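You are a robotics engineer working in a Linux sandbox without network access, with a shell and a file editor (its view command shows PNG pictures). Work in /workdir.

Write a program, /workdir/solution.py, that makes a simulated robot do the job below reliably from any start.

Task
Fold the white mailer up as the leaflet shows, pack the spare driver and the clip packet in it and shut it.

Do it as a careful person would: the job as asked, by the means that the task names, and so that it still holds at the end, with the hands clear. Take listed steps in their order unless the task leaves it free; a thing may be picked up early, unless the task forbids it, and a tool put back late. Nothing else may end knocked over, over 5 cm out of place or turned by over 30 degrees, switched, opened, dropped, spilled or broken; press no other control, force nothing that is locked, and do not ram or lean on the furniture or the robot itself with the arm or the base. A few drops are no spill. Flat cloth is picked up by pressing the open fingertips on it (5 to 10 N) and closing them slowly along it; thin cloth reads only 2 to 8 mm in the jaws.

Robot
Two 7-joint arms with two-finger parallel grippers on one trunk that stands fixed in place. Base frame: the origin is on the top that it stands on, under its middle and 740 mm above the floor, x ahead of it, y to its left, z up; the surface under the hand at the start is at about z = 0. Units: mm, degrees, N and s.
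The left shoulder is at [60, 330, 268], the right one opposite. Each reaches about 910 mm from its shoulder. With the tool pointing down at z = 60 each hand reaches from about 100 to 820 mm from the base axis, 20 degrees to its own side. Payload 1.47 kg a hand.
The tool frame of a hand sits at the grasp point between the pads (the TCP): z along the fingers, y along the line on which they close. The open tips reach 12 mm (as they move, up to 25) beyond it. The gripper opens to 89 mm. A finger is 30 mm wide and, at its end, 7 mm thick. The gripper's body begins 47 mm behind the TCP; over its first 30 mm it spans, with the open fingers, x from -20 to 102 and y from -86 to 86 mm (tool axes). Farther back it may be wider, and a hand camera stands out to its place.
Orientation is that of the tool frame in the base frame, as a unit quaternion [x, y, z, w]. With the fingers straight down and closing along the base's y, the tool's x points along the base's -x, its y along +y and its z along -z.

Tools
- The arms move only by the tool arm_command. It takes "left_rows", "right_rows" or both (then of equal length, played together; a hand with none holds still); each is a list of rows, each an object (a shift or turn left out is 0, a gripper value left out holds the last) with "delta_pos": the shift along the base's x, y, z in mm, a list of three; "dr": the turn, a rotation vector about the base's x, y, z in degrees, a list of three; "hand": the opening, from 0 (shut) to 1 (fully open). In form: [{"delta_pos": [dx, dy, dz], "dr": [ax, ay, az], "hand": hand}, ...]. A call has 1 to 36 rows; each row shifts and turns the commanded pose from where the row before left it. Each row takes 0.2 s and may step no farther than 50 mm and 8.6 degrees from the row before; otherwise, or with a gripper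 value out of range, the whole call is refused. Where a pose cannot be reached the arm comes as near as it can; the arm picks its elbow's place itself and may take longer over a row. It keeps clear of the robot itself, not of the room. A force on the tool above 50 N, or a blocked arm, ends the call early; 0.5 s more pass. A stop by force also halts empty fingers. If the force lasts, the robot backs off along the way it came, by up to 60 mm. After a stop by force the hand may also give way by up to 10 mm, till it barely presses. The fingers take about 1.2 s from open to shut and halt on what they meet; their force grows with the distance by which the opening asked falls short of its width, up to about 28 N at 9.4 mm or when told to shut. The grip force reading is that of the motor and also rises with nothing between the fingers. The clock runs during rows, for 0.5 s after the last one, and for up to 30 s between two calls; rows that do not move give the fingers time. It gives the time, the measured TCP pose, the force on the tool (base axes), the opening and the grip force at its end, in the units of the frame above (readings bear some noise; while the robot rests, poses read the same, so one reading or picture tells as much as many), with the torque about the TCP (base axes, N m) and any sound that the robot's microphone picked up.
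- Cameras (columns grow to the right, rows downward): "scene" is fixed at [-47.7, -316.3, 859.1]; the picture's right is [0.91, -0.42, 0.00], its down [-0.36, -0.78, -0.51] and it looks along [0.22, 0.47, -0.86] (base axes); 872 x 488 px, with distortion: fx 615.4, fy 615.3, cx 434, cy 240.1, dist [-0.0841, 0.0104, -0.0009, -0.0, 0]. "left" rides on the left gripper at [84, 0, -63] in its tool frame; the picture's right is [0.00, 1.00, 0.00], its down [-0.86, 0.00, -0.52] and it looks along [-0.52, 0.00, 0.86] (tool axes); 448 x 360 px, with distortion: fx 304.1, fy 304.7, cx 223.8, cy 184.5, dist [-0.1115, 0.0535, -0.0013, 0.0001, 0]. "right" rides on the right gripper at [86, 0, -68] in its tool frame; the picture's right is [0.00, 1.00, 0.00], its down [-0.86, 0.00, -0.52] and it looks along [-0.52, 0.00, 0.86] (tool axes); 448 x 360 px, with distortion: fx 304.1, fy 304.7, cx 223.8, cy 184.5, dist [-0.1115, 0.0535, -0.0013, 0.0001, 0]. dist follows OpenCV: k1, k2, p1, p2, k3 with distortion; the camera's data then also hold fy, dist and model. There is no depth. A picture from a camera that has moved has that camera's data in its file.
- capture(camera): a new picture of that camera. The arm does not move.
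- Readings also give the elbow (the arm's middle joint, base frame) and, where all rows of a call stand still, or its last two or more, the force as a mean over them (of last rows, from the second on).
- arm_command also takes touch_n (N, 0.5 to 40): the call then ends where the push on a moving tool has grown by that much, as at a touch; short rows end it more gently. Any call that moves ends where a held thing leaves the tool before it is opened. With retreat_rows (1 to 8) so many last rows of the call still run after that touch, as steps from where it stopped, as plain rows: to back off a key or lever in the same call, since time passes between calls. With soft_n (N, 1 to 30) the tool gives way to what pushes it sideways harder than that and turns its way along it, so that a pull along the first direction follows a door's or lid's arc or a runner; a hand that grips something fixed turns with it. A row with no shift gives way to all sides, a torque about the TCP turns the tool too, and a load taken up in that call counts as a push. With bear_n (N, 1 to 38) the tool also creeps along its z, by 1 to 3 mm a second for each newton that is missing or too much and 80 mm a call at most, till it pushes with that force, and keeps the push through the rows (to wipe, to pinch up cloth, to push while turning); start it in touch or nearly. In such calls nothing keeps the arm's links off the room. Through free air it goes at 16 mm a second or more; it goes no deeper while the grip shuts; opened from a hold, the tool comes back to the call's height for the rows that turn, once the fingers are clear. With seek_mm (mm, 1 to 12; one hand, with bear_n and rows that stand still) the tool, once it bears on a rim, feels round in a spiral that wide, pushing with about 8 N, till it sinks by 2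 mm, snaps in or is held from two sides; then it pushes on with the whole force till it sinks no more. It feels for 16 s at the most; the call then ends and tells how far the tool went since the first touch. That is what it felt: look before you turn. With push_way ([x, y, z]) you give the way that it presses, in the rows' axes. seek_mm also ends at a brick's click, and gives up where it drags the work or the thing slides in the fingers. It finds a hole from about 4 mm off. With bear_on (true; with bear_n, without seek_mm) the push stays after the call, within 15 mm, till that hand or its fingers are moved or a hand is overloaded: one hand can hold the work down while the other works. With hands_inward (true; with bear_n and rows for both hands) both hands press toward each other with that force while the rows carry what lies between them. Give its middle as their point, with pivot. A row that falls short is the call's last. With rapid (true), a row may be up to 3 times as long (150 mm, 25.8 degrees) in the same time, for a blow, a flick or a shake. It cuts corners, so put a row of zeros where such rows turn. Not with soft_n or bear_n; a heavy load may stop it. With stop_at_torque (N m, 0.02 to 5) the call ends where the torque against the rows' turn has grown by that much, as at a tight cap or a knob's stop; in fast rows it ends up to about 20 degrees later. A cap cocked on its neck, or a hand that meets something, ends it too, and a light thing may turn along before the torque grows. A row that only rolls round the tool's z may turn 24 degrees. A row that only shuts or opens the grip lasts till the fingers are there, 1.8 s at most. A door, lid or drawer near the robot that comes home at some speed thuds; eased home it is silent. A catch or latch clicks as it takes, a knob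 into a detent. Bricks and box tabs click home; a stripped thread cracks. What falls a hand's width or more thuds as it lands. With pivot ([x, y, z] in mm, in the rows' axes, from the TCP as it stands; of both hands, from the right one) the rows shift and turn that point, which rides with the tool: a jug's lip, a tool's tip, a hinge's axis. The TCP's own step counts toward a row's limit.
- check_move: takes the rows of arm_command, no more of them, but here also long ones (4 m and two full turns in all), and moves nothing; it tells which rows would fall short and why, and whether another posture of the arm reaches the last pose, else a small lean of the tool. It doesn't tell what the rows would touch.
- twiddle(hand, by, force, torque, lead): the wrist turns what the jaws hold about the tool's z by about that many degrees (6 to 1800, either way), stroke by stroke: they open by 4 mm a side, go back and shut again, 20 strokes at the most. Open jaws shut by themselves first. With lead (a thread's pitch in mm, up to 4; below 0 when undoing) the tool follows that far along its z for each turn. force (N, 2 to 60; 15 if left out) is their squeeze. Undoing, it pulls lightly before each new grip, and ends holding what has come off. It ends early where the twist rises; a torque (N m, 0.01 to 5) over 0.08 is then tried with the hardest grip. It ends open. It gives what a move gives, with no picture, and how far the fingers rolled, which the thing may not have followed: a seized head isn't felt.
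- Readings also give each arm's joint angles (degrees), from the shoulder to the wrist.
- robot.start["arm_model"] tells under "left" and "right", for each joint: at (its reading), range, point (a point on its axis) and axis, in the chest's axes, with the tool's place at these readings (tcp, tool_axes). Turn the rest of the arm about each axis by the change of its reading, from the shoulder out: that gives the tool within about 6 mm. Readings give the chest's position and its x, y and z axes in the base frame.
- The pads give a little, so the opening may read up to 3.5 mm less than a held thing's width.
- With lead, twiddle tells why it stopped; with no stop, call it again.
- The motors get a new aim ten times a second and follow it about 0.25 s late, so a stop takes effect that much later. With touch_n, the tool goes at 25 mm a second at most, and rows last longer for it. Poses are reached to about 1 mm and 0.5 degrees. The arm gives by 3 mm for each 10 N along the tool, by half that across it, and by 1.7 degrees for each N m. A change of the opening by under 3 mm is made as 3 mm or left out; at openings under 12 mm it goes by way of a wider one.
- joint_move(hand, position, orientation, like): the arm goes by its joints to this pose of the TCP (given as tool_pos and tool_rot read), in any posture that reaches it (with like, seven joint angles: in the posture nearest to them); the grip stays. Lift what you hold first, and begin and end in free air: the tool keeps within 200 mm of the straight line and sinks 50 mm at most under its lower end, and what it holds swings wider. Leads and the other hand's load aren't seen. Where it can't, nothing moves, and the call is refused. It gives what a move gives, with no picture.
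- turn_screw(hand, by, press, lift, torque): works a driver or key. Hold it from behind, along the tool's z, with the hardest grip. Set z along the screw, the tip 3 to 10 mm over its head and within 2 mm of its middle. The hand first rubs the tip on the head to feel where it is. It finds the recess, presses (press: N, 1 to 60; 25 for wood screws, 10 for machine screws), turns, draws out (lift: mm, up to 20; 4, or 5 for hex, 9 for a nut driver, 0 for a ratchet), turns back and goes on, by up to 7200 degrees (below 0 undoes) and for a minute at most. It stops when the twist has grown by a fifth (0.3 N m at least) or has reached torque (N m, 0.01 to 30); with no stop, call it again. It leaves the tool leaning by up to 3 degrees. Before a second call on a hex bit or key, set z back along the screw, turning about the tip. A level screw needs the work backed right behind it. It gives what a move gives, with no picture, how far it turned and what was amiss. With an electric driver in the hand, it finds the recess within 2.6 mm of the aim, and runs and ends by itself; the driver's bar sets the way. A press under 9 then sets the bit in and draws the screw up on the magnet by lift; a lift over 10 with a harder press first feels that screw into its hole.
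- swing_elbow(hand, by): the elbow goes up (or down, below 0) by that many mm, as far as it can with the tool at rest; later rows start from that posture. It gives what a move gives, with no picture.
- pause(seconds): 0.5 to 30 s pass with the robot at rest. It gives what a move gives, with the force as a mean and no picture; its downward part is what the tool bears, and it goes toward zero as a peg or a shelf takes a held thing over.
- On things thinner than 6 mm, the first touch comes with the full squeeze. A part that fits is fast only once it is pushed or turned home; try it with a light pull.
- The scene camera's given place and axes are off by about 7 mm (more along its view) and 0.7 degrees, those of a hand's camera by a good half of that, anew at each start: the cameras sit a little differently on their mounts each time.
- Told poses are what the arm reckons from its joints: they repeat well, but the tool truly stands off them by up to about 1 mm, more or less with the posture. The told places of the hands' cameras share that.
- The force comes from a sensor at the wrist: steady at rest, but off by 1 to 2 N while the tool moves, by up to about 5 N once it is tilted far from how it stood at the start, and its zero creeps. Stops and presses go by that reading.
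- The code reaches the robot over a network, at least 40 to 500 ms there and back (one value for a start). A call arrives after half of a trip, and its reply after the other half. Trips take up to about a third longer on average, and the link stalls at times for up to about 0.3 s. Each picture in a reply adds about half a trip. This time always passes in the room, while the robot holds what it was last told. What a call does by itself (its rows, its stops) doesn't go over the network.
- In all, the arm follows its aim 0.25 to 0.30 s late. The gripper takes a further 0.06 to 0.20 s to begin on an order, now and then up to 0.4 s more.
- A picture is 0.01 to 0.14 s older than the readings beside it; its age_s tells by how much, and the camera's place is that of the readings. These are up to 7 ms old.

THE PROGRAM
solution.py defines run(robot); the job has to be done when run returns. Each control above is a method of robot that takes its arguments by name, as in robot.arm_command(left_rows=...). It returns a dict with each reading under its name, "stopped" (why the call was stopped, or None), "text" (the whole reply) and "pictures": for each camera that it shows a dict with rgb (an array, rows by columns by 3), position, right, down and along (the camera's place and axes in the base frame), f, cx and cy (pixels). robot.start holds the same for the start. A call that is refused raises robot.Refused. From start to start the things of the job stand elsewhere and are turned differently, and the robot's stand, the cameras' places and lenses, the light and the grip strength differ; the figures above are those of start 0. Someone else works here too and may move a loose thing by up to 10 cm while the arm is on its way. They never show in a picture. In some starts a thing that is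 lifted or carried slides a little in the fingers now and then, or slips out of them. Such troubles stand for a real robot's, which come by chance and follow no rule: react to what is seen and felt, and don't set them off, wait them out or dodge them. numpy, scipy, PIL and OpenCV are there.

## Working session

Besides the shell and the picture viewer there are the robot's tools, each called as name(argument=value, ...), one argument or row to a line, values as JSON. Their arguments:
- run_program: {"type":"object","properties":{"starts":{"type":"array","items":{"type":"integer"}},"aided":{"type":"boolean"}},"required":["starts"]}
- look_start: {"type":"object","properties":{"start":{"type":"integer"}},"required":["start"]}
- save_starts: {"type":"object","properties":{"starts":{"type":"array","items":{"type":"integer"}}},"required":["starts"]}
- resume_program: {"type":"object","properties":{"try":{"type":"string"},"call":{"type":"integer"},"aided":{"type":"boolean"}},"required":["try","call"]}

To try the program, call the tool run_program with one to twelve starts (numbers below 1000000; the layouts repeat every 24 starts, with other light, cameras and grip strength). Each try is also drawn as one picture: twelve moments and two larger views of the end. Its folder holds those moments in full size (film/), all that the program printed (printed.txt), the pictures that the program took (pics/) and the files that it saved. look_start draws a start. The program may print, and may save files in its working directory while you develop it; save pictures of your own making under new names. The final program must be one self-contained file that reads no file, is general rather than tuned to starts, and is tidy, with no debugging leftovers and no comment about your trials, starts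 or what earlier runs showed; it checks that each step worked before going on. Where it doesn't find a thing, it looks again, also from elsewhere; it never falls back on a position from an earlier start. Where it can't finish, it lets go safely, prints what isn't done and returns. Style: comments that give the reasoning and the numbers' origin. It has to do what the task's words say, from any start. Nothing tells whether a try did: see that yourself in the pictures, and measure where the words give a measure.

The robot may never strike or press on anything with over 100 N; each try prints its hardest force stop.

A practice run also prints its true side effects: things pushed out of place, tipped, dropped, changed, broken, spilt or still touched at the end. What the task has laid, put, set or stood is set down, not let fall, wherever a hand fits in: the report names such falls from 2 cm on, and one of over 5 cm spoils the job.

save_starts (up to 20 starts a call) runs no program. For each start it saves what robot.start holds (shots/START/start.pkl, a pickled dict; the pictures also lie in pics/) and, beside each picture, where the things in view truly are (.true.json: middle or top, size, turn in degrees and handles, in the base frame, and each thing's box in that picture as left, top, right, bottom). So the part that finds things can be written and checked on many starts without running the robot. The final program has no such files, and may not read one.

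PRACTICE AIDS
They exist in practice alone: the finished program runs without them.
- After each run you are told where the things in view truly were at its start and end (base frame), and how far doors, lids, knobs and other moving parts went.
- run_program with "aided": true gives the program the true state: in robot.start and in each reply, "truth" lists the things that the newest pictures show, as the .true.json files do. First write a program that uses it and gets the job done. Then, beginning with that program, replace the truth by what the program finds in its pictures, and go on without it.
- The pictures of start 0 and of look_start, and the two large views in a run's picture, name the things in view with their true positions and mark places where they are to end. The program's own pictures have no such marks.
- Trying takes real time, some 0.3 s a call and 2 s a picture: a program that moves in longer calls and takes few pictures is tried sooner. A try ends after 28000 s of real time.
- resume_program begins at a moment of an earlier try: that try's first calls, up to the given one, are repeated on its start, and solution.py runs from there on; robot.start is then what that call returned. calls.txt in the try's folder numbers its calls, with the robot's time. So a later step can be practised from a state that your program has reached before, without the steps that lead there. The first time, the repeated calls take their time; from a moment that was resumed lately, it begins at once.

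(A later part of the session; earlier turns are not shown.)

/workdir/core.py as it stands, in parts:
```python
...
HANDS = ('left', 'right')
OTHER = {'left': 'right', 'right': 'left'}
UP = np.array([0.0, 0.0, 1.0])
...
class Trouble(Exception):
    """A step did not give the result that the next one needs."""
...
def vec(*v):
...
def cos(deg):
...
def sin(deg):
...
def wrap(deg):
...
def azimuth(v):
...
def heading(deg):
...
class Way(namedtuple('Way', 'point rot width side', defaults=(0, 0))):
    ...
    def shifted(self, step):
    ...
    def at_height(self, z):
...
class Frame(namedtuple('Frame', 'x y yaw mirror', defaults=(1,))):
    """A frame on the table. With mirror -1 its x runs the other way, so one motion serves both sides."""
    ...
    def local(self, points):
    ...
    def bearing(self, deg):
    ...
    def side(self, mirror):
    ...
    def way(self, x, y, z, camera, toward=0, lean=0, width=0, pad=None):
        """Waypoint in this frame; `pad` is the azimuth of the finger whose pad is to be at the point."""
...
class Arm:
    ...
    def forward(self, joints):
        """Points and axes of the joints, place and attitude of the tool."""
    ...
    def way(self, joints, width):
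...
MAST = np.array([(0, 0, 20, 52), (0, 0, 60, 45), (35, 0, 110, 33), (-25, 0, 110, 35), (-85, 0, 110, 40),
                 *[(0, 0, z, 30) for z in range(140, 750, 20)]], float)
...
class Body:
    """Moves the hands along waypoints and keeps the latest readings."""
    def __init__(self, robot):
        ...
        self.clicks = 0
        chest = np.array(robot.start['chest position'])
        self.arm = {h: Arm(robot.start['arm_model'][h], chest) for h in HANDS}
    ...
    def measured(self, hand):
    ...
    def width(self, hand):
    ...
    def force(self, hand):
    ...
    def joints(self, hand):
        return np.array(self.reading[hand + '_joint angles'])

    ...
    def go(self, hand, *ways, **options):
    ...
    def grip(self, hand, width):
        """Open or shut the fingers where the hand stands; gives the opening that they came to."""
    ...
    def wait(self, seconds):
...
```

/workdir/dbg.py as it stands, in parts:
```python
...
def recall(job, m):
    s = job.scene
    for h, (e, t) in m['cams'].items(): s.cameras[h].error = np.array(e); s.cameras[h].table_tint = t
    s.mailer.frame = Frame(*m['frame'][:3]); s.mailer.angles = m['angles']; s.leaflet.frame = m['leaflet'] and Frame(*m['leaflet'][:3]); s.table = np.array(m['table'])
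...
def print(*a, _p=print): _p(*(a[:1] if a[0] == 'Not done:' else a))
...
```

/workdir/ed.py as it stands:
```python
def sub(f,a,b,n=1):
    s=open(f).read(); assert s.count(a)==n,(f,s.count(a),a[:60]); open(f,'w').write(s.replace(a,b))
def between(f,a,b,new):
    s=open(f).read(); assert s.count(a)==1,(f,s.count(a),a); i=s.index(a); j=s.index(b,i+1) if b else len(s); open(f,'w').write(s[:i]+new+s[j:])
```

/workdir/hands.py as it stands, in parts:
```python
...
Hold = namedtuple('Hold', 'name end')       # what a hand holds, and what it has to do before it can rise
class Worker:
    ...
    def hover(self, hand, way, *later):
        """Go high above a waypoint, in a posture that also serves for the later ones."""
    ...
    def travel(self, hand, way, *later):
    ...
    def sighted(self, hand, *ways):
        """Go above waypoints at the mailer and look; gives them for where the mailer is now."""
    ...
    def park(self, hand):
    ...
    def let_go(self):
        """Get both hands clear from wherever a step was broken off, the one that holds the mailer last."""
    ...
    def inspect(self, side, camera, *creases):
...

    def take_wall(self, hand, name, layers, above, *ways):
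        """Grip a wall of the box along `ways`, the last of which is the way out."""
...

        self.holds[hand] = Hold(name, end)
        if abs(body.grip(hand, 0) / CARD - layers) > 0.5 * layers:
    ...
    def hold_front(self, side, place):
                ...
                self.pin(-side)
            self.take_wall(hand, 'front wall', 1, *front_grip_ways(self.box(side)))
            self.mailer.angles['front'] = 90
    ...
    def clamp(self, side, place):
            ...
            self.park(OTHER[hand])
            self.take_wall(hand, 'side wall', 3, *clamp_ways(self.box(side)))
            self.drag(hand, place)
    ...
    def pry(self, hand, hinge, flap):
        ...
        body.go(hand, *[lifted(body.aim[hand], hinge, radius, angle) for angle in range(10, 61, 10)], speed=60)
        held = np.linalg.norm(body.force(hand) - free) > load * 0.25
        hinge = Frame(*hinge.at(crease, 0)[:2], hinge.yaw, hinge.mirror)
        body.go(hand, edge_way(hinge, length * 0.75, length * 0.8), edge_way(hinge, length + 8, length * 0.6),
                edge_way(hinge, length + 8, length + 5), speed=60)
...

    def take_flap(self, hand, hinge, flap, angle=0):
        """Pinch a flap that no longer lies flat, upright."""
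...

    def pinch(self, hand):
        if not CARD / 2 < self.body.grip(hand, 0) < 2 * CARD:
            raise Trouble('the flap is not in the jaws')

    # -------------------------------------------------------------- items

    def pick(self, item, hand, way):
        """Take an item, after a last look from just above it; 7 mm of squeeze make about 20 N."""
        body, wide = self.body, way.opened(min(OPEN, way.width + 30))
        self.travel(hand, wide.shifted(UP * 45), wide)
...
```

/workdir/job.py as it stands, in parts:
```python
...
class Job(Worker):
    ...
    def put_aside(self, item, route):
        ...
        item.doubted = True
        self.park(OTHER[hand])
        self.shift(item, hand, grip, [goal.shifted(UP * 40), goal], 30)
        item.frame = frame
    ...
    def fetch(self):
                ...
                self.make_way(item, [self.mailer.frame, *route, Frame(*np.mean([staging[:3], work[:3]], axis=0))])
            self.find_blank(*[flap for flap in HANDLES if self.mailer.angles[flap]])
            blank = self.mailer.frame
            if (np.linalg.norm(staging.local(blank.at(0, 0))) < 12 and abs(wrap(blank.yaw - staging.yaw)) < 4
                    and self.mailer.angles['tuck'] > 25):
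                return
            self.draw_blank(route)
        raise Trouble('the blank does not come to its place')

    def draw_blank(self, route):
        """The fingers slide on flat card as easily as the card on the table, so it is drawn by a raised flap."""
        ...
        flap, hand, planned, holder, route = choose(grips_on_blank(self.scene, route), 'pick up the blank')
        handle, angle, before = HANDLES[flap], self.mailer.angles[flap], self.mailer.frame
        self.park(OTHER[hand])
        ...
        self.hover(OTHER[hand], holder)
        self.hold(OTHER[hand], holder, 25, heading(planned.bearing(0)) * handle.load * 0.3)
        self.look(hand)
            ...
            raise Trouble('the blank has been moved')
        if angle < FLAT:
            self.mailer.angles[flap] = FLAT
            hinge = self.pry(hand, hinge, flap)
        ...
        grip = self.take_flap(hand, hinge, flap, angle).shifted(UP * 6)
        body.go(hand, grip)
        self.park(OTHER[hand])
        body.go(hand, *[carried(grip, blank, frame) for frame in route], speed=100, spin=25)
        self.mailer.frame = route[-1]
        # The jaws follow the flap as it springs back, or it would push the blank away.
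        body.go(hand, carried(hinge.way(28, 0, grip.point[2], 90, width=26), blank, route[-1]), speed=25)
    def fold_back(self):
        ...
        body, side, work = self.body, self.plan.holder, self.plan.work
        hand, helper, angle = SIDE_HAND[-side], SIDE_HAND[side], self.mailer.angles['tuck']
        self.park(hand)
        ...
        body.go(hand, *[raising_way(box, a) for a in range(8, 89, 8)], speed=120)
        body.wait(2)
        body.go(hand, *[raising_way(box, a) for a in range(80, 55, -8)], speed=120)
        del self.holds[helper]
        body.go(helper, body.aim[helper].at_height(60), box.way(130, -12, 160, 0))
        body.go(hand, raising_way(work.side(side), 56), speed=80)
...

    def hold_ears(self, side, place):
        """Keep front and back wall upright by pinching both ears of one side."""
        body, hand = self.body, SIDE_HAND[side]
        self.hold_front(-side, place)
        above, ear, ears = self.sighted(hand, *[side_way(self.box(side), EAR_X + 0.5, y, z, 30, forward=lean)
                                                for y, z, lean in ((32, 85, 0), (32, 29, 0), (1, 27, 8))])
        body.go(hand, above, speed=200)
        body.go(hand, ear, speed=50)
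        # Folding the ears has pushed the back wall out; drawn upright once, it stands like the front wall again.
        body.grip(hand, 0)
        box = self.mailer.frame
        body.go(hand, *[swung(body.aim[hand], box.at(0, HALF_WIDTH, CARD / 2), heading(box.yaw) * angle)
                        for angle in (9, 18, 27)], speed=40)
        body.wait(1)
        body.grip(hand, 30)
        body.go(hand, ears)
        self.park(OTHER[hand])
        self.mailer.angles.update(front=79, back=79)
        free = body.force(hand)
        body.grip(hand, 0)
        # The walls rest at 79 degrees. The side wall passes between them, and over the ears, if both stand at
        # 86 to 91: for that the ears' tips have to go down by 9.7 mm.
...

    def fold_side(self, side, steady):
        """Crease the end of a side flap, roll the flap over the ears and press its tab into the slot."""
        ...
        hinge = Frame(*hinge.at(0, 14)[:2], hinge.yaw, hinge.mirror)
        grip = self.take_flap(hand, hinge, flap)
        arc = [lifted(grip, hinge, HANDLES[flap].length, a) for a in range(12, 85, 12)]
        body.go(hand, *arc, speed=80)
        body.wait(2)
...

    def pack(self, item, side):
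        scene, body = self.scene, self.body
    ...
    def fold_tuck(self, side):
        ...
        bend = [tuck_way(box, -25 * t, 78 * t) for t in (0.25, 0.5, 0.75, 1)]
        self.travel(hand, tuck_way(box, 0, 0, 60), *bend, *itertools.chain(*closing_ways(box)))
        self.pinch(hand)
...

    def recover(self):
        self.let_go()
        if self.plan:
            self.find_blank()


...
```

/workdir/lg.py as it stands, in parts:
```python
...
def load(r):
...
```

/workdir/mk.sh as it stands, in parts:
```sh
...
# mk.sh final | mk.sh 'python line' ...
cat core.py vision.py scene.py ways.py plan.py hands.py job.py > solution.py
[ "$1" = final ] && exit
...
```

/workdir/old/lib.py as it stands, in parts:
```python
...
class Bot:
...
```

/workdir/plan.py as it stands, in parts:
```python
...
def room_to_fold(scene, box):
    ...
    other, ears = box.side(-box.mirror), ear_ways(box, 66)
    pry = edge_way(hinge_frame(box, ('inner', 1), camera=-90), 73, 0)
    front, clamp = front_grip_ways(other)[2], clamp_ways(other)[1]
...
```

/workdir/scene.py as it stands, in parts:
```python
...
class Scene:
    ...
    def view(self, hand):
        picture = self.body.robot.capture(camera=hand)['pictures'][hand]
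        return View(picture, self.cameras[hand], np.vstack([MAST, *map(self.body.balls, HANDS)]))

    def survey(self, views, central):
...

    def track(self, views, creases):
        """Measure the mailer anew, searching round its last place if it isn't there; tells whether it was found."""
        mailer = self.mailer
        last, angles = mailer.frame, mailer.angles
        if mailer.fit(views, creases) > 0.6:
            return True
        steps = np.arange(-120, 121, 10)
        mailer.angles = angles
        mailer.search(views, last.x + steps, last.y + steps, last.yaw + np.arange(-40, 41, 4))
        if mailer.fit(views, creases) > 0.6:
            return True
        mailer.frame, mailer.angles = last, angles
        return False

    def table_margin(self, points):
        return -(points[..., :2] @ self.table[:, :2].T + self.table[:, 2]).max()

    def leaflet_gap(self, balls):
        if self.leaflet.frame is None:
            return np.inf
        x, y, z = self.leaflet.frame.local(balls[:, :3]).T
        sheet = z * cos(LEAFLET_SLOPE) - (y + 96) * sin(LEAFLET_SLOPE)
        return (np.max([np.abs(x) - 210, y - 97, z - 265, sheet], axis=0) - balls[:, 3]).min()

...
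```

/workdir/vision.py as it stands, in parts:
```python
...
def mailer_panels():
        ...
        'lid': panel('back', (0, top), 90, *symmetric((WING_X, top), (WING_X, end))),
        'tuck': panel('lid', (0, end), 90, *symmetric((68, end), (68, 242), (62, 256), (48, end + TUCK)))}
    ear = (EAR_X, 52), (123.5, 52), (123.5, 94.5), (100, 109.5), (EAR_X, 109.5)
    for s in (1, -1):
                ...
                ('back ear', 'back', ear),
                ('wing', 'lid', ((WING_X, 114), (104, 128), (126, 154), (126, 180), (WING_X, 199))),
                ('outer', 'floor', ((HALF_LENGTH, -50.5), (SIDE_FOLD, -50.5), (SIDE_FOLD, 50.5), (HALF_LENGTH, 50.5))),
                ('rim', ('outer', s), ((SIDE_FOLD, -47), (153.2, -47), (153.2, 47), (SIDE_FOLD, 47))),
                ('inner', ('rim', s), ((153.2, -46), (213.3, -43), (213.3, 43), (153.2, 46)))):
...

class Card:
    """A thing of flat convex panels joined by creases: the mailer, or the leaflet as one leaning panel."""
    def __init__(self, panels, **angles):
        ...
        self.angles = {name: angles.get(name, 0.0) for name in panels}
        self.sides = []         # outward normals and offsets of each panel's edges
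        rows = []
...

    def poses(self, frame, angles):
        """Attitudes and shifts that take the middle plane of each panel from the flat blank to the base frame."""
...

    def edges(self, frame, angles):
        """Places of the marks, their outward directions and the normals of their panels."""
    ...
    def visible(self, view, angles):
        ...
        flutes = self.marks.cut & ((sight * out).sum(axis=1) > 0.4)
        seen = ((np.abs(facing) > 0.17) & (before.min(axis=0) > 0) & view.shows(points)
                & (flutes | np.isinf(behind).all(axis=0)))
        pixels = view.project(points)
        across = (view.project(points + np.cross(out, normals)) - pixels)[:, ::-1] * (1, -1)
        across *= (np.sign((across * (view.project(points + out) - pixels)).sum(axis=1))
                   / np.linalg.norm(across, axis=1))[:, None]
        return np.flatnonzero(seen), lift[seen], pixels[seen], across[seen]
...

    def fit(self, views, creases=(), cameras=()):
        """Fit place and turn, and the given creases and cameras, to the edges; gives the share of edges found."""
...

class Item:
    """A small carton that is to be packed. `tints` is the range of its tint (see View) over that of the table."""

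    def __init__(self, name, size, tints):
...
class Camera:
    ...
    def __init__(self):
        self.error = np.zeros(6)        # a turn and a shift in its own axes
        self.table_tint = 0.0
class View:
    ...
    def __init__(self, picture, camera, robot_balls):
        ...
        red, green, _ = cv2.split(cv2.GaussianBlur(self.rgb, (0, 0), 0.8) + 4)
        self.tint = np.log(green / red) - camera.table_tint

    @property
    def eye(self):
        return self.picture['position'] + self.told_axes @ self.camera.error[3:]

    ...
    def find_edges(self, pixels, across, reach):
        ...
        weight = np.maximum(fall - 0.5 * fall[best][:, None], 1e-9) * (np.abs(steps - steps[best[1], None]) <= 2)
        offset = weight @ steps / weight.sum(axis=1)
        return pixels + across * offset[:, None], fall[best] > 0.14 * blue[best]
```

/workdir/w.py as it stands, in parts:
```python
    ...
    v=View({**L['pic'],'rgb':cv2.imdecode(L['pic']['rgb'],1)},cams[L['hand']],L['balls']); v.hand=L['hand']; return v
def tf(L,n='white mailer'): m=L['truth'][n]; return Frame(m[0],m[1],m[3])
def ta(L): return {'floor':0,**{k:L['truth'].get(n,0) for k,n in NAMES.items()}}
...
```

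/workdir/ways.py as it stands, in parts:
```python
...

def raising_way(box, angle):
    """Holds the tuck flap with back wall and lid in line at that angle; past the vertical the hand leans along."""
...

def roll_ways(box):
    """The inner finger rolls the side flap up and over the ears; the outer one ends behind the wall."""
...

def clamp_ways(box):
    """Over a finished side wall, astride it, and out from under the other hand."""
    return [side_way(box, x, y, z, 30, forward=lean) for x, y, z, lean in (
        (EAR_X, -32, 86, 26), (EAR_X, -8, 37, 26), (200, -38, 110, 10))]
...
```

View /workdir/pics/m.png

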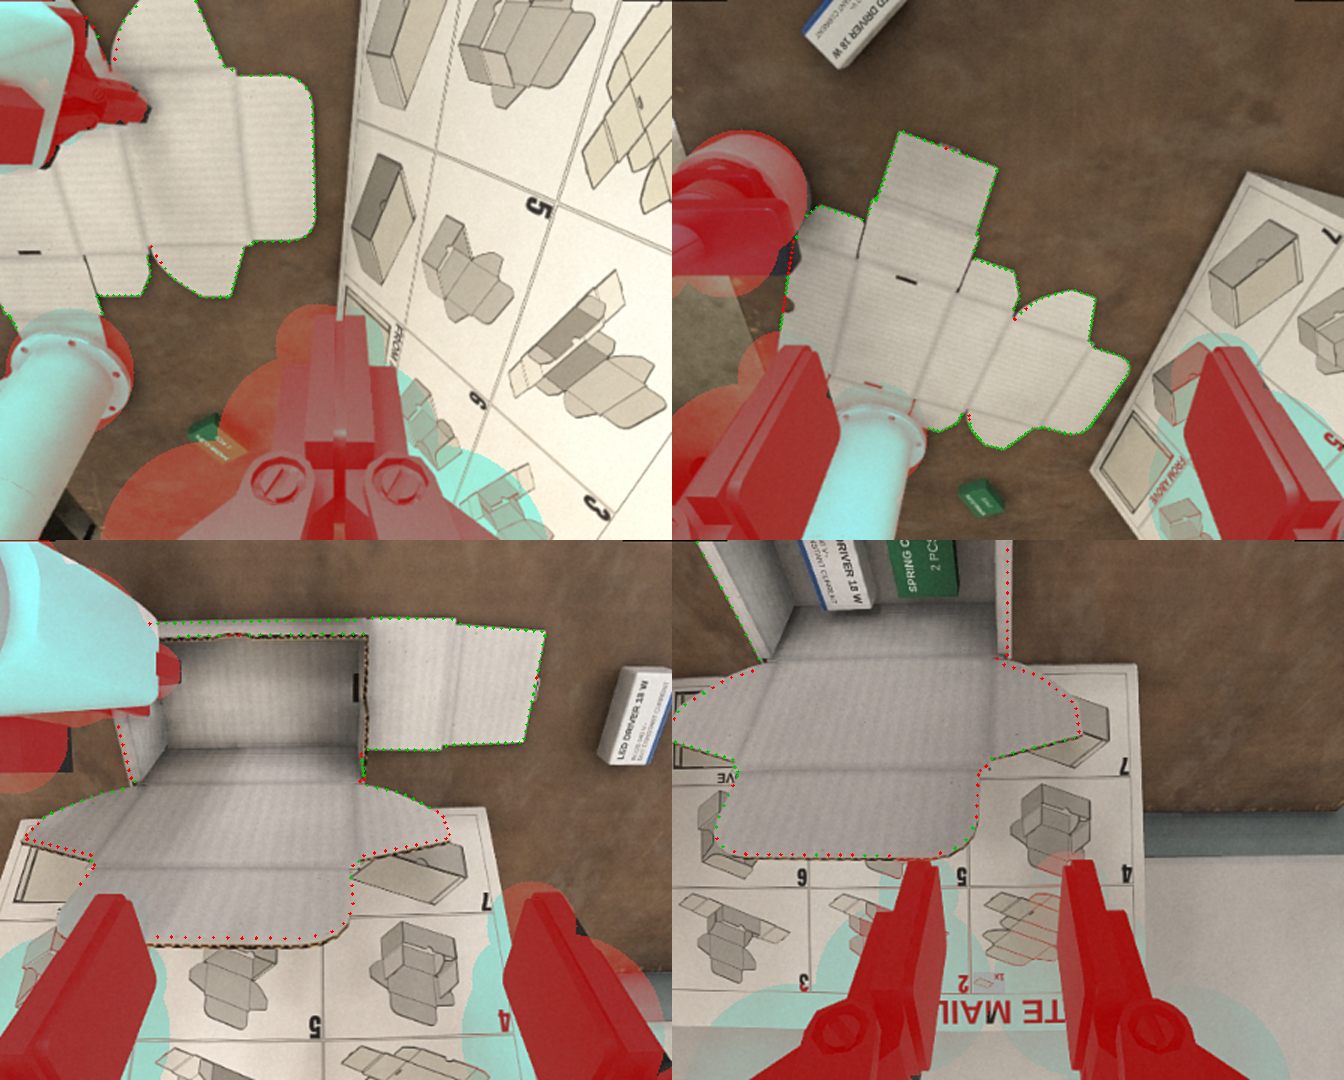

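```bash
cd /workdir && cat > /tmp/cal2.py <<'E'
exec(open('w.py').read())
B=Body(R)
for r in ['043/48','043/49','043/55','043/57']:
    D=load(r); LK=D['looks']; S=Scene(B); M=S.mailer
    for h in HANDS:
        cam=S.cameras[h]
        cam.error=[L for L in LK if L['hand']==h][-1]['error'].copy(); mt=[]
        for L in LK:
            if L['hand']!=h or 'white mailer' not in L['fresh']: continue
            v=mkview(L,S.cameras); M.frame=tf(L); M.angles=ta(L)
            if M.angles['outer',1]>10 or M.angles['outer',-1]>10: continue
            F=M.frame
            if M.fit([v])<.6: continue
            _,which,lift,found,across=M.matches[0]; P,O,N=M.edges(F,ta(L)); g=(np.abs(M.res)<2)&(P[which,2]<70)
            q=[e['r'][h+'_joint angles'] for e in D['log'][:L['n']] if h+'_joint angles' in e['r']][-1]
            mt.append((v,(P[which]+lift*N[which])[g],found[g],across[g],B.arm[h].forward(np.array(q))[:2],dict(v.picture)))
        def res(n):
            cam.error=n[:6]; o=[]
            for v,P,f,a,(pts,ax),p0 in mt:
                v.picture={**p0,'f':p0['f']*(1+n[6]/100),'fy':p0['fy']*(1+n[6]/100),'cx':p0['cx']+n[8],'cy':p0['cy']+n[9],'dist':np.array(p0['dist'])+vec(n[10]/100,0,0,0,0)}
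                w=ax*np.radians(n[11:18])[:,None]
                Q=P-np.cross(w.sum(0),P)+np.cross(w,pts).sum(0)+n[18:21]
                o.append(((v.project(Q)-f)*a).sum(1)+n[7])
            return np.concatenate(o)
        for tag,k in (('cam',range(8)),('shift',[*range(8),18,19,20]),('joints',[*range(8),*range(11,17)]),('lens+j',range(17))):
            k=list(k)
            def full(x): n=np.zeros(21); n[k]=x; return n
            s=least_squares(lambda n:np.r_[res(full(n)),full(n)[11:18]*3,full(n)[20]],np.zeros(len(k)),loss='cauchy',f_scale=.6)
            print(r,h[0],tag,'%.3f'%np.sqrt(np.mean(np.minimum(s.fun**2,2))),s.x[6:].round(2))
print(p0['along'].tolist(),p0['position'].tolist())
E
export OMP_NUM_THREADS=1 OPENBLAS_NUM_THREADS=1; time python3 /tmp/cal2.py | head -40
```

```text
043/48 l cam 0.812 [0.59 0.71]
043/48 l shift 0.650 [-0.63  0.4   1.49 -0.11  3.77]
043/48 l joints 0.635 [ 0.09  0.26 -0.09  0.05  0.05  0.23  0.16 -0.13]
043/48 l lens+j 0.635 [-0.02  0.27 -0.17 -1.2   0.08 -0.09  0.07  0.05  0.23  0.16 -0.15]
043/48 r cam 0.628 [-0.34  0.3 ]
043/48 r shift 0.615 [-0.42  0.32 -0.02  0.32 -0.18]
043/48 r joints 0.605 [-0.35  0.25 -0.66  0.08  0.25 -0.01  0.35  0.01]
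043/48 r lens+j 0.585 [ 1.16  0.26  1.45  5.74 -0.12 -0.8   0.14  0.31 -0.11  0.42  0.08]
043/49 l cam 0.819 [-1.71  0.48]
043/49 l shift 0.651 [-1.02  0.21  1.82  0.03  0.5 ]
043/49 l joints 0.656 [-0.62  0.2   0.2   0.11  0.1   0.03 -0.02  0.  ]
043/49 l lens+j 0.651 [-0.83  0.21 -1.84 -0.48  0.22  0.15  0.12  0.09  0.04  0.01 -0.01]
043/49 r cam 0.828 [0.17 0.02]
043/49 r shift 0.646 [-0.13  0.38 -0.53 -1.94  6.07]
043/49 r joints 0.626 [-0.11  0.37 -0.26  0.22  0.06  0.07  0.24 -0.34]
043/49 r lens+j 0.618 [ 0.93  0.36 -1.99  4.18 -0.61 -0.31  0.24  0.09  0.02  0.27 -0.3 ]
043/55 l cam 0.667 [-0.42  0.45]
043/55 l shift 0.638 [-0.7   0.34  0.55 -0.18  1.2 ]
043/55 l joints 0.593 [-0.39  0.28 -0.32  0.68  0.34 -0.06  0.12 -0.25]
043/55 l lens+j 0.591 [-0.56  0.3   0.55 -0.31  0.42 -0.33  0.66  0.34 -0.06  0.12 -0.23]
043/55 r cam 1.010 [-0.75  0.73]
043/55 r shift 0.698 [-0.27  0.32  2.4  -0.93  1.84]
043/55 r joints 0.696 [ 0.2   0.23  0.13  0.1   0.01  0.14  0.18 -0.08]
043/55 r lens+j 0.691 [ 1.23  0.22 -0.74  4.14 -0.04  0.12  0.15  0.02  0.09  0.18 -0.06]
043/57 l cam 0.735 [-0.35  0.61]
043/57 l shift 0.678 [-0.61  0.46  0.5  -0.88 -3.15]
043/57 l joints 0.647 [-0.21  0.29  0.27 -0.34 -0.29  0.11 -0.1   0.2 ]
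043/57 l lens+j 0.642 [-0.09  0.27 -0.9   1.08  0.04  0.24 -0.3  -0.25  0.07 -0.09  0.22]
043/57 r cam 0.911 [-1.32  0.07]
043/57 r shift 0.635 [-0.63  0.32 -1.53 -0.8   0.12]
043/57 r joints 0.620 [-0.67  0.31 -0.05  0.3  -0.08  0.28 -0.   -0.59]
043/57 r lens+j 0.615 [ 0.23  0.28 -0.55  2.46 -0.59 -0.04  0.26 -0.08  0.32 -0.01 -0.61]Traceback (most recent call last):
  File "/tmp/cal2.py", line 30, in <module>
    print(p0['along'].tolist(),p0['position'].tolist())
          ^^
NameError: name 'p0' is not defined

real	0m17.600s
user	0m17.460s
sys	0m0.140s
```

```bash
cd /workdir && cat > /tmp/off.py <<'E'
exec(open('w.py').read())
B=Body(R)
for r in ['043/48','043/49','043/55','043/56','043/57','043/69']:
    D=load(r); o=[]
    for e in D['log']:
        w=e['where']
        if w.endswith('drag') :
            B.reading=e['r']; F=tf(e)
            for h in HANDS:
                p=F.local(B.measured(h).point)
                if p[2]<60: o.append('%s %s %.1f'%(h[0],'X' if 'front' in w else 'Y', p[1]+49+(p[2]-1.5)*cos(e['truth']['front wall']) if 'front' in w else -(p[0]-80*np.sign(p[0]))))
    print(r,sorted(o))
E
python3 /tmp/off.py | head
```

```text
043/48 ['l X 0.4', 'l X 0.6', 'r X 0.4']
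043/49 ['l X 0.2', 'l Y 0.0', 'r X -0.4', 'r X -0.7', 'r Y -0.4', 'r Y 0.5']
043/55 ['l X 0.5', 'r X 0.2', 'r X 0.3']
043/56 ['l X 0.1', 'l Y 0.3', 'r X 0.5', 'r X 0.7', 'r Y -0.5', 'r Y -0.8']
043/57 ['l X -0.1', 'l X -0.3', 'r X -0.0']
043/69 ['l X -0.4', 'l X -0.8', 'r X 0.2']
```

```bash
cd /workdir && python3 - <<'E'
from ed import *
f='vision.py'
sub(f,"((WING_X, 114), (104, 128), (126, 154), (126, 180), (WING_X, 199))","((WING_X, 113), (92, 120), (110, 133), (125.5, 154), (125.5, 180), (WING_X, 199))")
sub(f,"ear = (EAR_X, 52), (123.5, 52), (123.5, 94.5), (100, 109.5), (EAR_X, 109.5)","ear = (EAR_X, 52), (124, 52), (124, 93.5), (100, 109), (EAR_X, 109)")
sub(f,"symmetric((68, end), (68, 242), (62, 256), (48, end + TUCK))","symmetric((67.5, end), (67.5, 242), (62, 256), (48, end + TUCK))")
sub(f,"((SIDE_FOLD, -47), (153.2, -47), (153.2, 47), (SIDE_FOLD, 47))","((SIDE_FOLD, -46), (153.2, -46), (153.2, 46), (SIDE_FOLD, 46))")
sub(f,"""        self.sides = []         # outward""","""        self.locked = set()     # creases that can no longer move
        self.sides = []         # outward""")
sub(f,'''    def poses(self, frame, angles):''','''    def raised(self, name):
        return name is not None and (self.angles[name] > 3 or self.raised(self.panels[name].parent))

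    def poses(self, frame, angles):''')
sub(f,'''        seen = ((np.abs(facing) > 0.17) & (before.min(axis=0) > 0) & view.shows(points)
                & (flutes | np.isinf(behind).all(axis=0)))
        pixels = view.project(points)
''','''        pixels = view.project(points)
        on_table = np.isinf(behind).all(axis=0) & (view.sample(view.backdrop, pixels) < 0.5)
        seen = (np.abs(facing) > 0.17) & (before.min(axis=0) > 0) & view.shows(points) & (flutes | on_table)
''')
between(f,'    def fit(self, views','\n\nclass Item','''    def search_crease(self, views, crease):
        """Set a crease to the angle at which the most edges are where they should be."""
        def score(angle):
            found = [view.find_edges(*self.visible(view, {**self.angles, crease: angle})[2:], 2.5)[1] for view in views]
            return (np.concatenate(found) - 0.4).sum()

        self.angles = {**self.angles, crease: max([self.angles[crease], *range(0, 121, 5)], key=score)}

    def fit(self, views, creases=(), cameras=()):
        """Fit place and turn, and the given creases and cameras, to the edges; gives the share of edges found."""
        def unpack(numbers):
            for camera, error in zip(cameras, numbers[3 + len(creases):].reshape(-1, 8)):
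                camera.error = error
            return Frame(*numbers[:3]), {**self.angles, **dict(zip(creases, numbers[3:]))}

        def misses(numbers):
            points, _, normals = self.edges(*unpack(numbers))
            return np.concatenate([((view.project(points[which] + lift * normals[which]) - found) * across).sum(axis=1)
                                   for view, which, lift, found, across in matches])

        # What is known beforehand weighs like this many mm or degrees for one pixel.
        doubt = np.r_[20, 20, 10, [5] * len(creases), [1, 1, 1, 8, 8, 8, 2, 2] * len(cameras)]
        first = numbers = np.r_[self.frame[:3], [self.angles[c] for c in creases], np.ravel([c.error for c in cameras])]
        for reach in (12, 7, 4, 3):
            matches, sought = [], 0
            for view in views:
                which, lift, pixels, across = self.visible(view, self.angles)
                found, clear = view.find_edges(pixels, across, reach)
                matches.append((view, which[clear], lift[clear], found[clear], across[clear]))
                sought += len(which)
            numbers = least_squares(lambda n: np.r_[misses(n), (n - first) / doubt], numbers, loss='cauchy',
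                                    f_scale=reach / 5, max_nfev=15).x
            self.frame, self.angles = unpack(numbers)
        self.matches = matches  # DEV
        self.res = misses(numbers)  # DEV
        return (np.abs(misses(numbers)) < 1.5).sum() / max(sought, 40)
''')
sub(f,"        self.error = np.zeros(6)        # a turn and a shift in its own axes","        self.error = np.zeros(8)        # a turn and a shift in its own axes; its arm's error along the table")
sub(f,"        return self.picture['position'] + self.told_axes @ self.camera.error[3:]","        return self.picture['position'] + self.told_axes @ self.camera.error[3:6] + vec(*self.camera.error[6:], 0)")
sub(f,"        self.tint = np.log(green / red) - camera.table_tint\n","        self.tint = np.log(green / red) - camera.table_tint\n        self.backdrop = np.zeros_like(self.tint)        # 1 where white card would not stand out\n")
sub(f,"        offset = weight @ steps / weight.sum(axis=1)\n","        offset = weight @ steps / weight.sum(axis=1) - 0.3      # blur makes what is white that much larger\n")
f='scene.py'
sub(f,'''        return View(picture, self.cameras[hand], np.vstack([MAST, *map(self.body.balls, HANDS)]))
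''','''        view = View(picture, self.cameras[hand], np.vstack([MAST, *map(self.body.balls, HANDS)]))
        if self.leaflet.frame:
            view.backdrop[self.leaflet.cover(view)] = 1
        return view
''')
between(f,'    def track(self','    def table_margin','''    def track(self, views, creases):
        """Measure the mailer anew, searching round its last place if it isn't there; tells whether it was found.

        The named creases may stand at any angle, the others are near their last ones.
        """
        mailer = self.mailer
        last, angles = mailer.frame, mailer.angles
        for moved in (False, True):
            if moved:
                steps = np.arange(-120, 121, 10)
                mailer.search(views, last.x + steps, last.y + steps, last.yaw + np.arange(-40, 41, 4))
            share = mailer.fit(views, mailer.loose())
            if creases:
                for crease in creases:
                    mailer.search_crease(views, crease)
                share = mailer.fit(views, mailer.loose())
            self.share = share  # DEV
            if share > 0.6:
                return True
            mailer.frame, mailer.angles = last, angles
        return False

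''')
sub('vision.py','''    def raised(self, name):
        return name is not None and (self.angles[name] > 3 or self.raised(self.panels[name].parent))
''','''    def loose(self):
        """The creases whose panels neither lie on the table nor are locked."""
        def raised(name):
            return name is not None and (self.angles[name] > 3 or raised(self.panels[name].parent))

        return [name for name in self.panels if raised(name) and name not in self.locked]
''')
sub('dbg.py',"s.cameras[h].error = np.array(e);","s.cameras[h].error = np.r_[e, 0, 0][:8];")
E
cat > ve.py <<'E'
exec(open('w.py').read())
ALL=[]; verbose='-v' in sys.argv
for r in [a for a in sys.argv[1:] if a!='-v'] or RUNS:
    LK=load(r)['looks']; S=Scene(Body(R)); M=S.mailer; sv=LK[:10]
    V=[mkview(L,S.cameras) for L in sv]; M.frame=tf(sv[-1]); sh=M.fit(V,cameras=list(S.cameras.values()))
    print(r,'%.2f'%sh,'rms %.2f'%np.sqrt(np.mean(np.minimum(M.res**2,2))),err(sv[-1],M.frame),S.cameras['left'].error[6:]); E=[]
    for i,L in enumerate(LK):
        if 'got' not in L: continue
        S.leaflet.frame=tf(L,'leaflet'); V=[mkview(LK[j],S.cameras) for j in L['views']]
        for v in V: v.backdrop[S.leaflet.cover(v)]=1
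        M.frame=Frame(*L['frame']); M.angles=dict(L['angles']); M.locked=set()
        for s in (1,-1):
            if M.angles['outer',s]==90: M.locked|={(n,s) for n in ('outer','rim','inner','front ear','back ear')}|{'front','back'}
        t=time.time(); ok=S.track(V,L['creases']); e=err(L,M.frame); E.append(e); T=ta(L)
        if verbose or S.share<.7 or np.abs(e*(1,1,3)).max()>2.8 or any(abs(M.angles[c]-T[c])>3 for c in L['creases']):
            print('  ',i,L['hand'][0],wh(L),'%.2f'%S.share,len(M.res),e.round(1),*['%s %.0f/%.0f'%(ab(NAMES[c]),M.angles[c],T[c]) for c in M.angles if c in L['creases'] or abs(M.angles[c]-T[c])>6],'%.1fs'%(time.time()-t))
    if E: print('   mean',np.mean(E,0),'sd',np.std(E,0)); ALL+=E
print('rms',np.sqrt(np.mean(np.square(ALL),0)))
E
export OMP_NUM_THREADS=1 OPENBLAS_NUM_THREADS=1; time python3 ve.py | head -70
```

```text
043/48 0.97 rms 0.42 [0.56 1.01 0.22] [-0.69  0.28]
   28 r s/hold_front/take_wall/sighted 0.62 25 [1.3 0.1 0.6] 0.1s
   36 r recover/find_blank/glances 0.46 81 [0. 1. 0.] fw 88/80 bw 88/79 low 0/51 lwt 0/40 liw 0/70 0.7s
   38 l s/hold_front/take_wall/sighted 0.69 74 [ 0.2  1.  -0.4] low 0/51 lwt 0/40 liw 0/70 0.3s
   mean [0.2  0.39 0.14] sd [0.5  0.55 0.22]
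043/49 0.98 rms 0.40 [ 1.06  1.17 -0.04] [-0.98 -0.98]
   32 r d_side/clamp/take_wall/sighted 0.87 101 [0.6 3.3 0.7] 0.2s
   mean [0.54 0.13 0.02] sd [0.74 1.2  0.29]
043/55 0.96 rms 0.44 [-0.47  1.37 -0.35] [ 0.84 -0.64]
   25 l s/hold_front/take_wall/sighted 0.56 23 [0. 0. 0.] liw 41/18 0.6s
   33 r recover/find_blank/glances 0.28 88 [0. 1. 0.] fw 88/80 bw 88/79 row 0/51 rwt 0/40 riw 0/71 liw 41/18 0.8s
   34 l ld_ears/hold_front/pin/sighted 0.66 103 [ 0.3  1.  -0.1] l 35/0 rfe 97/89 row 0/51 rwt 0/40 riw 0/71 0.3s
   mean [0.26 0.66 0.04] sd [0.62 0.59 0.18]
043/56 0.98 rms 0.40 [ 0.89 -0.06  0.06] [-0.72 -1.05]
   mean [ 0.72 -0.21  0.03] sd [0.78 0.94 0.22]
043/57 0.97 rms 0.44 [ 1.84  0.73 -0.  ] [-0.86 -0.1 ]
   34 r recover/find_blank/glances 0.60 110 [ 1.9 -1.5  0.6] fw 88/80 bw 86/79 l -8/0 tf -4/4 rlw 7/-1 low 0/52 lwt 0/40 liw 0/71 0.3s
   36 l s/hold_front/take_wall/sighted 0.24 51 [0. 0. 0.] fw 88/80 bw 88/78 low 0/52 lwt 0/40 liw 0/71 0.7s
   mean [ 0.28 -0.22  0.23] sd [0.69 0.65 0.24]
043/59 0.98 rms 0.41 [-0.82  0.89  0.33] [-0.79 -0.53]
   mean [-0.06  0.94  0.39] sd [0. 0. 0.]
043/64 0.98 rms 0.40 [-0.2   0.66  0.47] [0.14 0.89]
043/69 0.97 rms 0.40 [ 0.63  0.51 -0.21] [ 1.01 -0.51]
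   14 l fetch/find_blank/glances 0.98 204 [0.3 0.4 0. ] riw 42/38 0.2s
   18 r fold_back/sighted 0.77 163 [-3.4  0.1  0.3] 0.3s
   31 r recover/find_blank/glances 0.65 119 [ 1.3 -1.5  0.4] fw 88/80 rlw 19/-1 low 0/51 lwt 0/40 liw 0/71 0.3s
   32 r ld_ears/hold_front/pin/sighted 0.60 112 [0.8 0.1 0. ] l 42/-0 rlw 5/-1 low 0/51 lwt 0/40 liw 0/71 0.3s
   33 l s/hold_front/take_wall/sighted 0.67 130 [ 4.1 -7.2  0.5] fw 126/80 bw 72/79 l 6/-0 rbe 97/87 riw 39/0 low 0/51 lwt 0/40 liw 0/71 0.8s
   mean [ 0.42 -0.56  0.05] sd [1.28 1.57 0.26]
rms [0.92 1.06 0.26]
real	0m51.984s
user	0m51.569s
sys	0m0.407s
```

```bash
cd /workdir && python3 - <<'E' | head -60
from lg import *
D=load('043/56'); i=[k for k,e in enumerate(D['log']) if 'fold_side' in e['where'] and 'take_flap' in e['where']][0]
listing(D,slice(i,i+26),'r')
i=[k for k,e in enumerate(D['log']) if e['where'].startswith('pack/shift')][0]
listing(D,slice(i,i+20),'lr')
E
```

```text
284 fold_side/take_flap R(183 -14 8)f(0 0 0)w81 
285 R(153 -13 39)f(1 0 0)w20 riw=54 rwt=22 row=5 
286 pinch/grip R(152 -13 40)f(0 0 0)w3 riw=60 
287 fold_side R(92 -15 103)f(1 1 -3)w3 wm=304 -1 4 -90 2 riw=5 rwt=3 row=80 
288 fold_side/wait R(93 -15 103)f(1 1 -3)w3 
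289 fold_side R(128 -14 87)f(-2 1 -2)w3 riw=30 rwt=10 row=48 
290 fold_side/grip R(128 -14 87)f(0 0 0)w30 wm=304 -1 2 -90 0 riw=24 row=46 
291 fold_side R(129 -15 135)f(0 1 0)w30 
292 R(78 21 31)f(-3 0 6)w14 wm=304 1 2 -90 0 rbe=90 riw=127 rwt=44 row=90 
293 fold_side/grip R(80 21 30)f(-2 1 4)w11 riw=125 rwt=52 rfe=90 
294 fold_side/sink R(80 21 28)f(1 0 9)w10 riw=122 rwt=57 
295 R(80 22 25)f(1 1 8)w9 rwt=59 
296 R(81 22 22)f(0 1 8)w9 riw=120 
297 R(81 22 21)f(1 0 12)w9 
298 R(81 22 20)f(3 -1 20)w9 riw=116 rwt=63 
299 R(80 22 19)f(6 -3 27)w9 riw=112 rwt=68 
300 R(80 21 18)f(5 -4 33)w10 
301 R(80 21 18)f(6 -4 36)w10 riw=110 rwt=70 
302 fold_side/wait R(80 21 17)f(0 -2 30)w9 riw=106 rwt=74 
303 fold_side R(80 20 17)f(-5 3 0)w10 wm=304 -1 2 -90 1 riw=87 rwt=93 heard: click
304 fold_side/grip R(80 20 18)f(0 3 1)w40 
305 fold_side R(79 -15 110)f(0 1 0)w40 
306 rise/grip R(81 -14 110)f(0 0 0)w40 lbe=87 
307 fold_side/rise R(81 -14 110)f(0 0 0)w40 
308 swing/swing R(81 -14 110)f(0 1 0)w40 
309 hover/grip R(81 -14 110)f(0 0 0)w40 
368 hover/grip 
369 swing/swing 
370 pick/travel L(-299 19 61)f(0 0 0)w66 
371 picture
372 shift/pick L(-299 19 39)f(-1 0 0)w66 
373 L(-299 20 17)f(-1 0 0)w66 
374 pick/grip L(-299 19 12)f(-1 0 0)w36 
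375 carry/rise sd=322 301 269 -180 0 
376 swing/swing sd=306 -17 268 0 8 
377 shift/carry L(18 2 90)f(-1 0 0)w36 sd=306 -17 89 0 8 
378 shift/set_down L(30 2 32)f(-1 0 0)w36 sd=306 -29 30 0 8 
379 set_down/touches L(29 2 18)f(0 0 0)w36 sd=306 -28 16 0 8 stopped in row 6 (left hand): the force on the tool changed by as much as was asked
380 set_down/grip L(29 2 18)f(0 0 0)w42 sd=306 -28 14 0 0 
381 pack L(19 -17 90)f(0 0 0)w42 
382 hover/rise 
383 swing/swing 
384 hover/grip 
385 picture
386 swing/swing 
387 
```

```bash
cd /workdir && mkdir -p old/v2 && cp core.py vision.py scene.py ways.py plan.py hands.py job.py old/v2/ && python3 - <<'E'
from ed import *
sub('vision.py','''    def edges(self, frame, angles):''','''    def stance(self, name):
        """The slope of a panel, and how far its crease has gone from where it lies in the flat blank."""
        part, index = self.panels[name], list(self.panels).index(name)
        rot, shift = [column[index] for column in self.poses(self.frame, self.angles)]
        along = rot @ heading(part.out)
        return (azimuth((along @ heading(self.frame.yaw + part.out), along[2])),
                rot @ part.hinge + shift - self.frame.at(*part.hinge[:2], CARD / 2))

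    def edges(self, frame, angles):''')
f='hands.py'
between(f,'    def take_flap(self','    def pinch(self','''    def take_flap(self, hand, hinge, flap):
        """From above, pinch a flap upright; gives its crease's frame, as felt if it had to be picked up first."""
        body, length = self.body, HANDLES[flap].length
        slope, lift = self.mailer.stance(flap)
        if slope < FLAT:
            hinge = self.pry(hand, hinge, flap)
        ways = [way.shifted(lift) for way in straddle_ways(hinge, length, slope)]
        body.go(hand, ways[0].at_height(body.aim[hand].point[2]), ways[0])
        body.go(hand, *ways[1:], speed=60)
        self.mailer.angles[flap] = 45
        self.pinch(hand)
        return hinge

''')
sub(f,'''        held = np.linalg.norm(body.force(hand) - free) > load * 0.25
''','''        held = np.linalg.norm(body.force(hand) - free) > load * 0.25
        self.mailer.angles[flap] = 27
''')
between(f,'    def pinch(self','    # -------------------------------------------------------------- items','''    def pinch(self, hand):
        self.body.grip(hand, 0)
        self.check_pinched(hand)

    def check_pinched(self, hand):
        if not CARD / 2 < self.body.width(hand) < 2.5 * CARD:
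            raise Trouble('the flap is not in the jaws')

''')
between(f,'    def take_wall(self','        self.holds[hand] = Hold(name, end)','''    def take_wall(self, side, name, layers, camera, grip_ways):
        """Grip a wall of the box along its `grip_ways`, the last of which is the way out."""
        body, hand = self.body, SIDE_HAND[side]
        self.inspect(side, camera)
        above, *ways, _ = grip_ways(self.box(side))
        self.travel(hand, above, *ways)
        body.go(hand, *ways, touch_n=10)

        def end():
            first, *_, last = grip_ways(self.box(side))
            body.grip(hand, 30)
            body.go(hand, first, last, speed=100)

''')
sub(f,"self.take_wall(hand, 'front wall', 1, *front_grip_ways(self.box(side)))","self.take_wall(side, 'front wall', 1, 0, front_grip_ways)")
sub(f,"self.take_wall(hand, 'side wall', 3, *clamp_ways(self.box(side)))","self.take_wall(side, 'side wall', 3, -90, clamp_ways)")
f='job.py'
between(f,"        handle, angle, before = HANDLES[flap]","        self.park(OTHER[hand])\n        self.hover(hand, *drawing","        before = self.mailer.frame\n")
sub(f,"heading(planned.bearing(0)) * handle.load * 0.3)","heading(planned.bearing(0)) * HANDLES[flap].load * 0.3)")
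between(f,"        if angle < FLAT:\n            self.mailer.angles[flap] = FLAT","        body.go(hand, grip)\n","        self.take_flap(hand, hinge, flap)\n        grip = body.aim[hand].shifted(UP * 6)\n")
sub(f,"        self.mailer.frame = route[-1]\n","        self.check_pinched(hand)\n        self.mailer.frame = route[-1]\n")
between(f,"        hand, helper, angle = SIDE_HAND[-side]","        body.wait(2)\n        body.go(hand, *[raising_way(box, a) for a in range(80","""        hand, helper, back = SIDE_HAND[-side], SIDE_HAND[side], self.mailer.angles['back']
        if back < 10 and not self.is_staged():
            self.fetch()
        self.park(hand)
        self.hold(helper, *self.sighted(helper, floor_way(self.box(side))), 20)
        box = self.box(side)
        self.hover(hand, *raising_ways(box, work))
        self.take_flap(hand, tuck_frame(box), 'tuck')
        self.mailer.angles['back'] = 45
        body.go(hand, *[raising_way(box, a) for a in range(8, 89, 8) if a > back], speed=120)
""")
sub(f,"        del self.holds[helper]\n","        self.check_pinched(hand)\n        del self.holds[helper]\n")
sub(f,'''            blank = self.mailer.frame
            if (np.linalg.norm(staging.local(blank.at(0, 0))) < 12 and abs(wrap(blank.yaw - staging.yaw)) < 4
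                    and self.mailer.angles['tuck'] > 25):
                return
''','''            if self.is_staged():
                return
''')
sub(f,"self.find_blank(*[flap for flap in HANDLES if self.mailer.angles[flap]])","self.find_blank(*[flap for flap in HANDLES if flap in self.mailer.loose()])")
sub(f,'''    def draw_blank(self, route):''','''    def is_staged(self):
        blank, staging = self.mailer.frame, self.plan.staging
        return (np.linalg.norm(staging.local(blank.at(0, 0))) < AMPLE and abs(wrap(blank.yaw - staging.yaw)) < 4
                and self.mailer.angles['tuck'] > FLAT + 5)

    def draw_blank(self, route):''')
between(f,"    def hold_ears(self, side, place):","        free = body.force(hand)\n        body.grip(hand, 0)\n        # The walls",'''    def hold_ears(self, side, place):
        """Keep front and back wall upright by pinching both ears of one side."""
        body, hand, leaning = self.body, SIDE_HAND[side], self.mailer.angles['back'] < 73
        if leaning:
            self.hold_front(-side, place)
        above, ear, ears = self.sighted(hand, *[side_way(self.box(side), EAR_X + 0.5, y, z, 30, forward=lean)
                                                for y, z, lean in ((32 * leaning, 85, 0), (32, 29, 0), (1, 27, 8))])
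        body.go(hand, above, speed=200)
        if leaning:
            # Folding the ears has pushed the back wall out; drawn upright once, it stands like the front wall again.
            body.go(hand, ear, speed=50)
            self.pinch(hand)
            box = self.mailer.frame
            body.go(hand, *[swung(body.aim[hand], box.at(0, HALF_WIDTH, CARD / 2), heading(box.yaw) * angle)
                            for angle in (9, 18, 27)], speed=40)
            body.wait(1)
            body.grip(hand, 30)
        body.go(hand, ears, speed=50)
        self.park(OTHER[hand])
        self.mailer.angles.update(front=79, back=79)
''')
between(f,"    def fold_side(self, side, steady):","    def pack(self",'''    def crease_side(self, side):
        """Lift a side flap by its end, held upright: that bends all three of its creases the right way."""
        body, hand, flap = self.body, SIDE_HAND[side], ('inner', side)
        hinge = side_frame(self.box(side))
        self.hover(hand, edge_way(hinge, HANDLES[flap].length + 8, 10), *roll_ways(self.box(side)))
        hinge = self.take_flap(hand, hinge, flap)
        arc = [lifted(hinge.way(0, 0, 40, 90), hinge, HANDLES[flap].length, a) for a in range(12, 85, 12)]
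        self.mailer.angles.update({('outer', side): 46, ('rim', side): 10, flap: 24})
        body.go(hand, *arc, speed=80)
        body.wait(2)
        body.go(hand, *arc[:2:-1], speed=80)
        self.check_pinched(hand)
        body.grip(hand, 30)
        body.go(hand, body.aim[hand].at_height(135))

    def latch(self, hand, squeeze):
        """Press a rolled side wall down; tells whether its tab clicked. That takes 25 N, and 38 N set the top square."""
        body, clicks = self.body, self.body.clicks
        body.grip(hand, squeeze)
        for _ in range(12):
            lack = 38 - body.force(hand)[2]
            if lack < 3:
                break
            self.sink(hand, min(3, lack / 3), 0)
        body.wait(3)
        body.go(hand, body.aim[hand].at_height(body.measured(hand).point[2] + 1))
        return body.clicks > clicks

    def fold_side(self, side, steady):
        """Roll a side flap over the ears and press its tab into the slot, while the other hand steadies the box."""
        body, hand, mailer = self.body, SIDE_HAND[side], self.mailer
        creases = outer, _, inner = side_creases(side)
        if inner not in mailer.locked:
            steady(-side, self.plan.sides[side])
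            self.inspect(side, -90, *[crease for crease in (outer, inner) if crease in mailer.loose()])
            rolled = mailer.stance(inner)[0] > 125
            ways = roll_ways(self.box(side), rolled)
            if rolled:
                self.travel(hand, *ways)
            else:
                self.crease_side(side)
            mailer.angles.update(zip(creases, (51, 40, 71)))       # to where it springs back unless it latches
            body.go(hand, *ways, speed=80)
            latched = self.latch(hand, 7) or self.latch(hand, 0)
            if latched:
                mailer.locked |= {*creases, ('front ear', side), ('back ear', side), 'front', 'back'}
                mailer.angles.update(dict.fromkeys(mailer.locked, 90))
            body.grip(hand, 40)
            body.go(hand, body.aim[hand].at_height(60), self.box(side).way(80, -14, 110, -90, width=40))
            if not latched:
                raise Trouble('the tab of the side wall did not click home')
        self.park(OTHER[hand])
        self.inspect(side, -90)

''')
sub('ways.py','''def raising_way(box, angle):''','''def side_frame(box):
    """On the last crease of a side flap."""
    return hinge_frame(box, ('inner', 1), camera=-90)


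def raising_way(box, angle):''')
sub('plan.py',"hinge_frame(box, ('inner', 1), camera=-90)","side_frame(box)")
between('ways.py','def roll_ways(box):','\n\ndef clamp_ways','''def roll_ways(box, rolled=False):
    """The inner finger rolls the side flap up and over the ears; the outer one ends behind the wall.

    A flap that has been `rolled` before hangs over the ears, and the outer finger has to bring it upright first.
    """
    def arc(angle, *more):
        return 90 + 84 * cos(angle), 4 + 84 * sin(angle), *more

    def ways(pad, *poses):
        return [side_way(box, x, 22, *more, pad=pad) for x, *more in poses]

    if rolled:
        up = ways(0, (150, 135, 52, 20), (150, 60, 52, 30), (135, 45, 52, 30), (92, 48, 52, 16))
    else:
        up = ways(180, (180, 135, 30), (180, 60, 30), *[arc(a, 30) for a in (45, 58, 70, 82)], arc(94, 34, 4),
                  arc(108, 44, 8), arc(122, 54, 12))
    return (up + ways(180, (42, 61, 52, 10, 22), (47, 48, 40, 4, 28))
            + ways(0, (86, 38, 32, 0, 30), (85.5, 33, 22, 0, 30), (85.5, 28, 11, 0, 30)))
''')
sub('vision.py','''class Card:''','''def side_creases(side):
    return ('outer', side), ('rim', side), ('inner', side)


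class Card:''')
between(f,"    def recover(self):","\n\ndef run",'''    def recover(self):
        self.let_go()
        if self.plan:
            self.find_blank(*self.mailer.loose())
''')
sub(f,"        self.travel(hand, tuck_way(box, 0, 0, 60), *bend,","        self.travel(hand, tuck_way(box, 0, self.mailer.angles['tuck'], 60), *bend,")
E
grep -n "hinge.at(0, 14)" old/v2/job.py; cat all.sh
```

```text
249:        hinge = Frame(*hinge.at(0, 14)[:2], hinge.yaw, hinge.mirror)
#!/bin/bash
# all.sh "layouts" args...
export OMP_NUM_THREADS=1 OPENBLAS_NUM_THREADS=1; L=$1; shift
echo $L | tr ' ' '\n' | xargs -P2 -I{} sh -c "python3 t.py {} $* > /tmp/o{} 2>&1"
```

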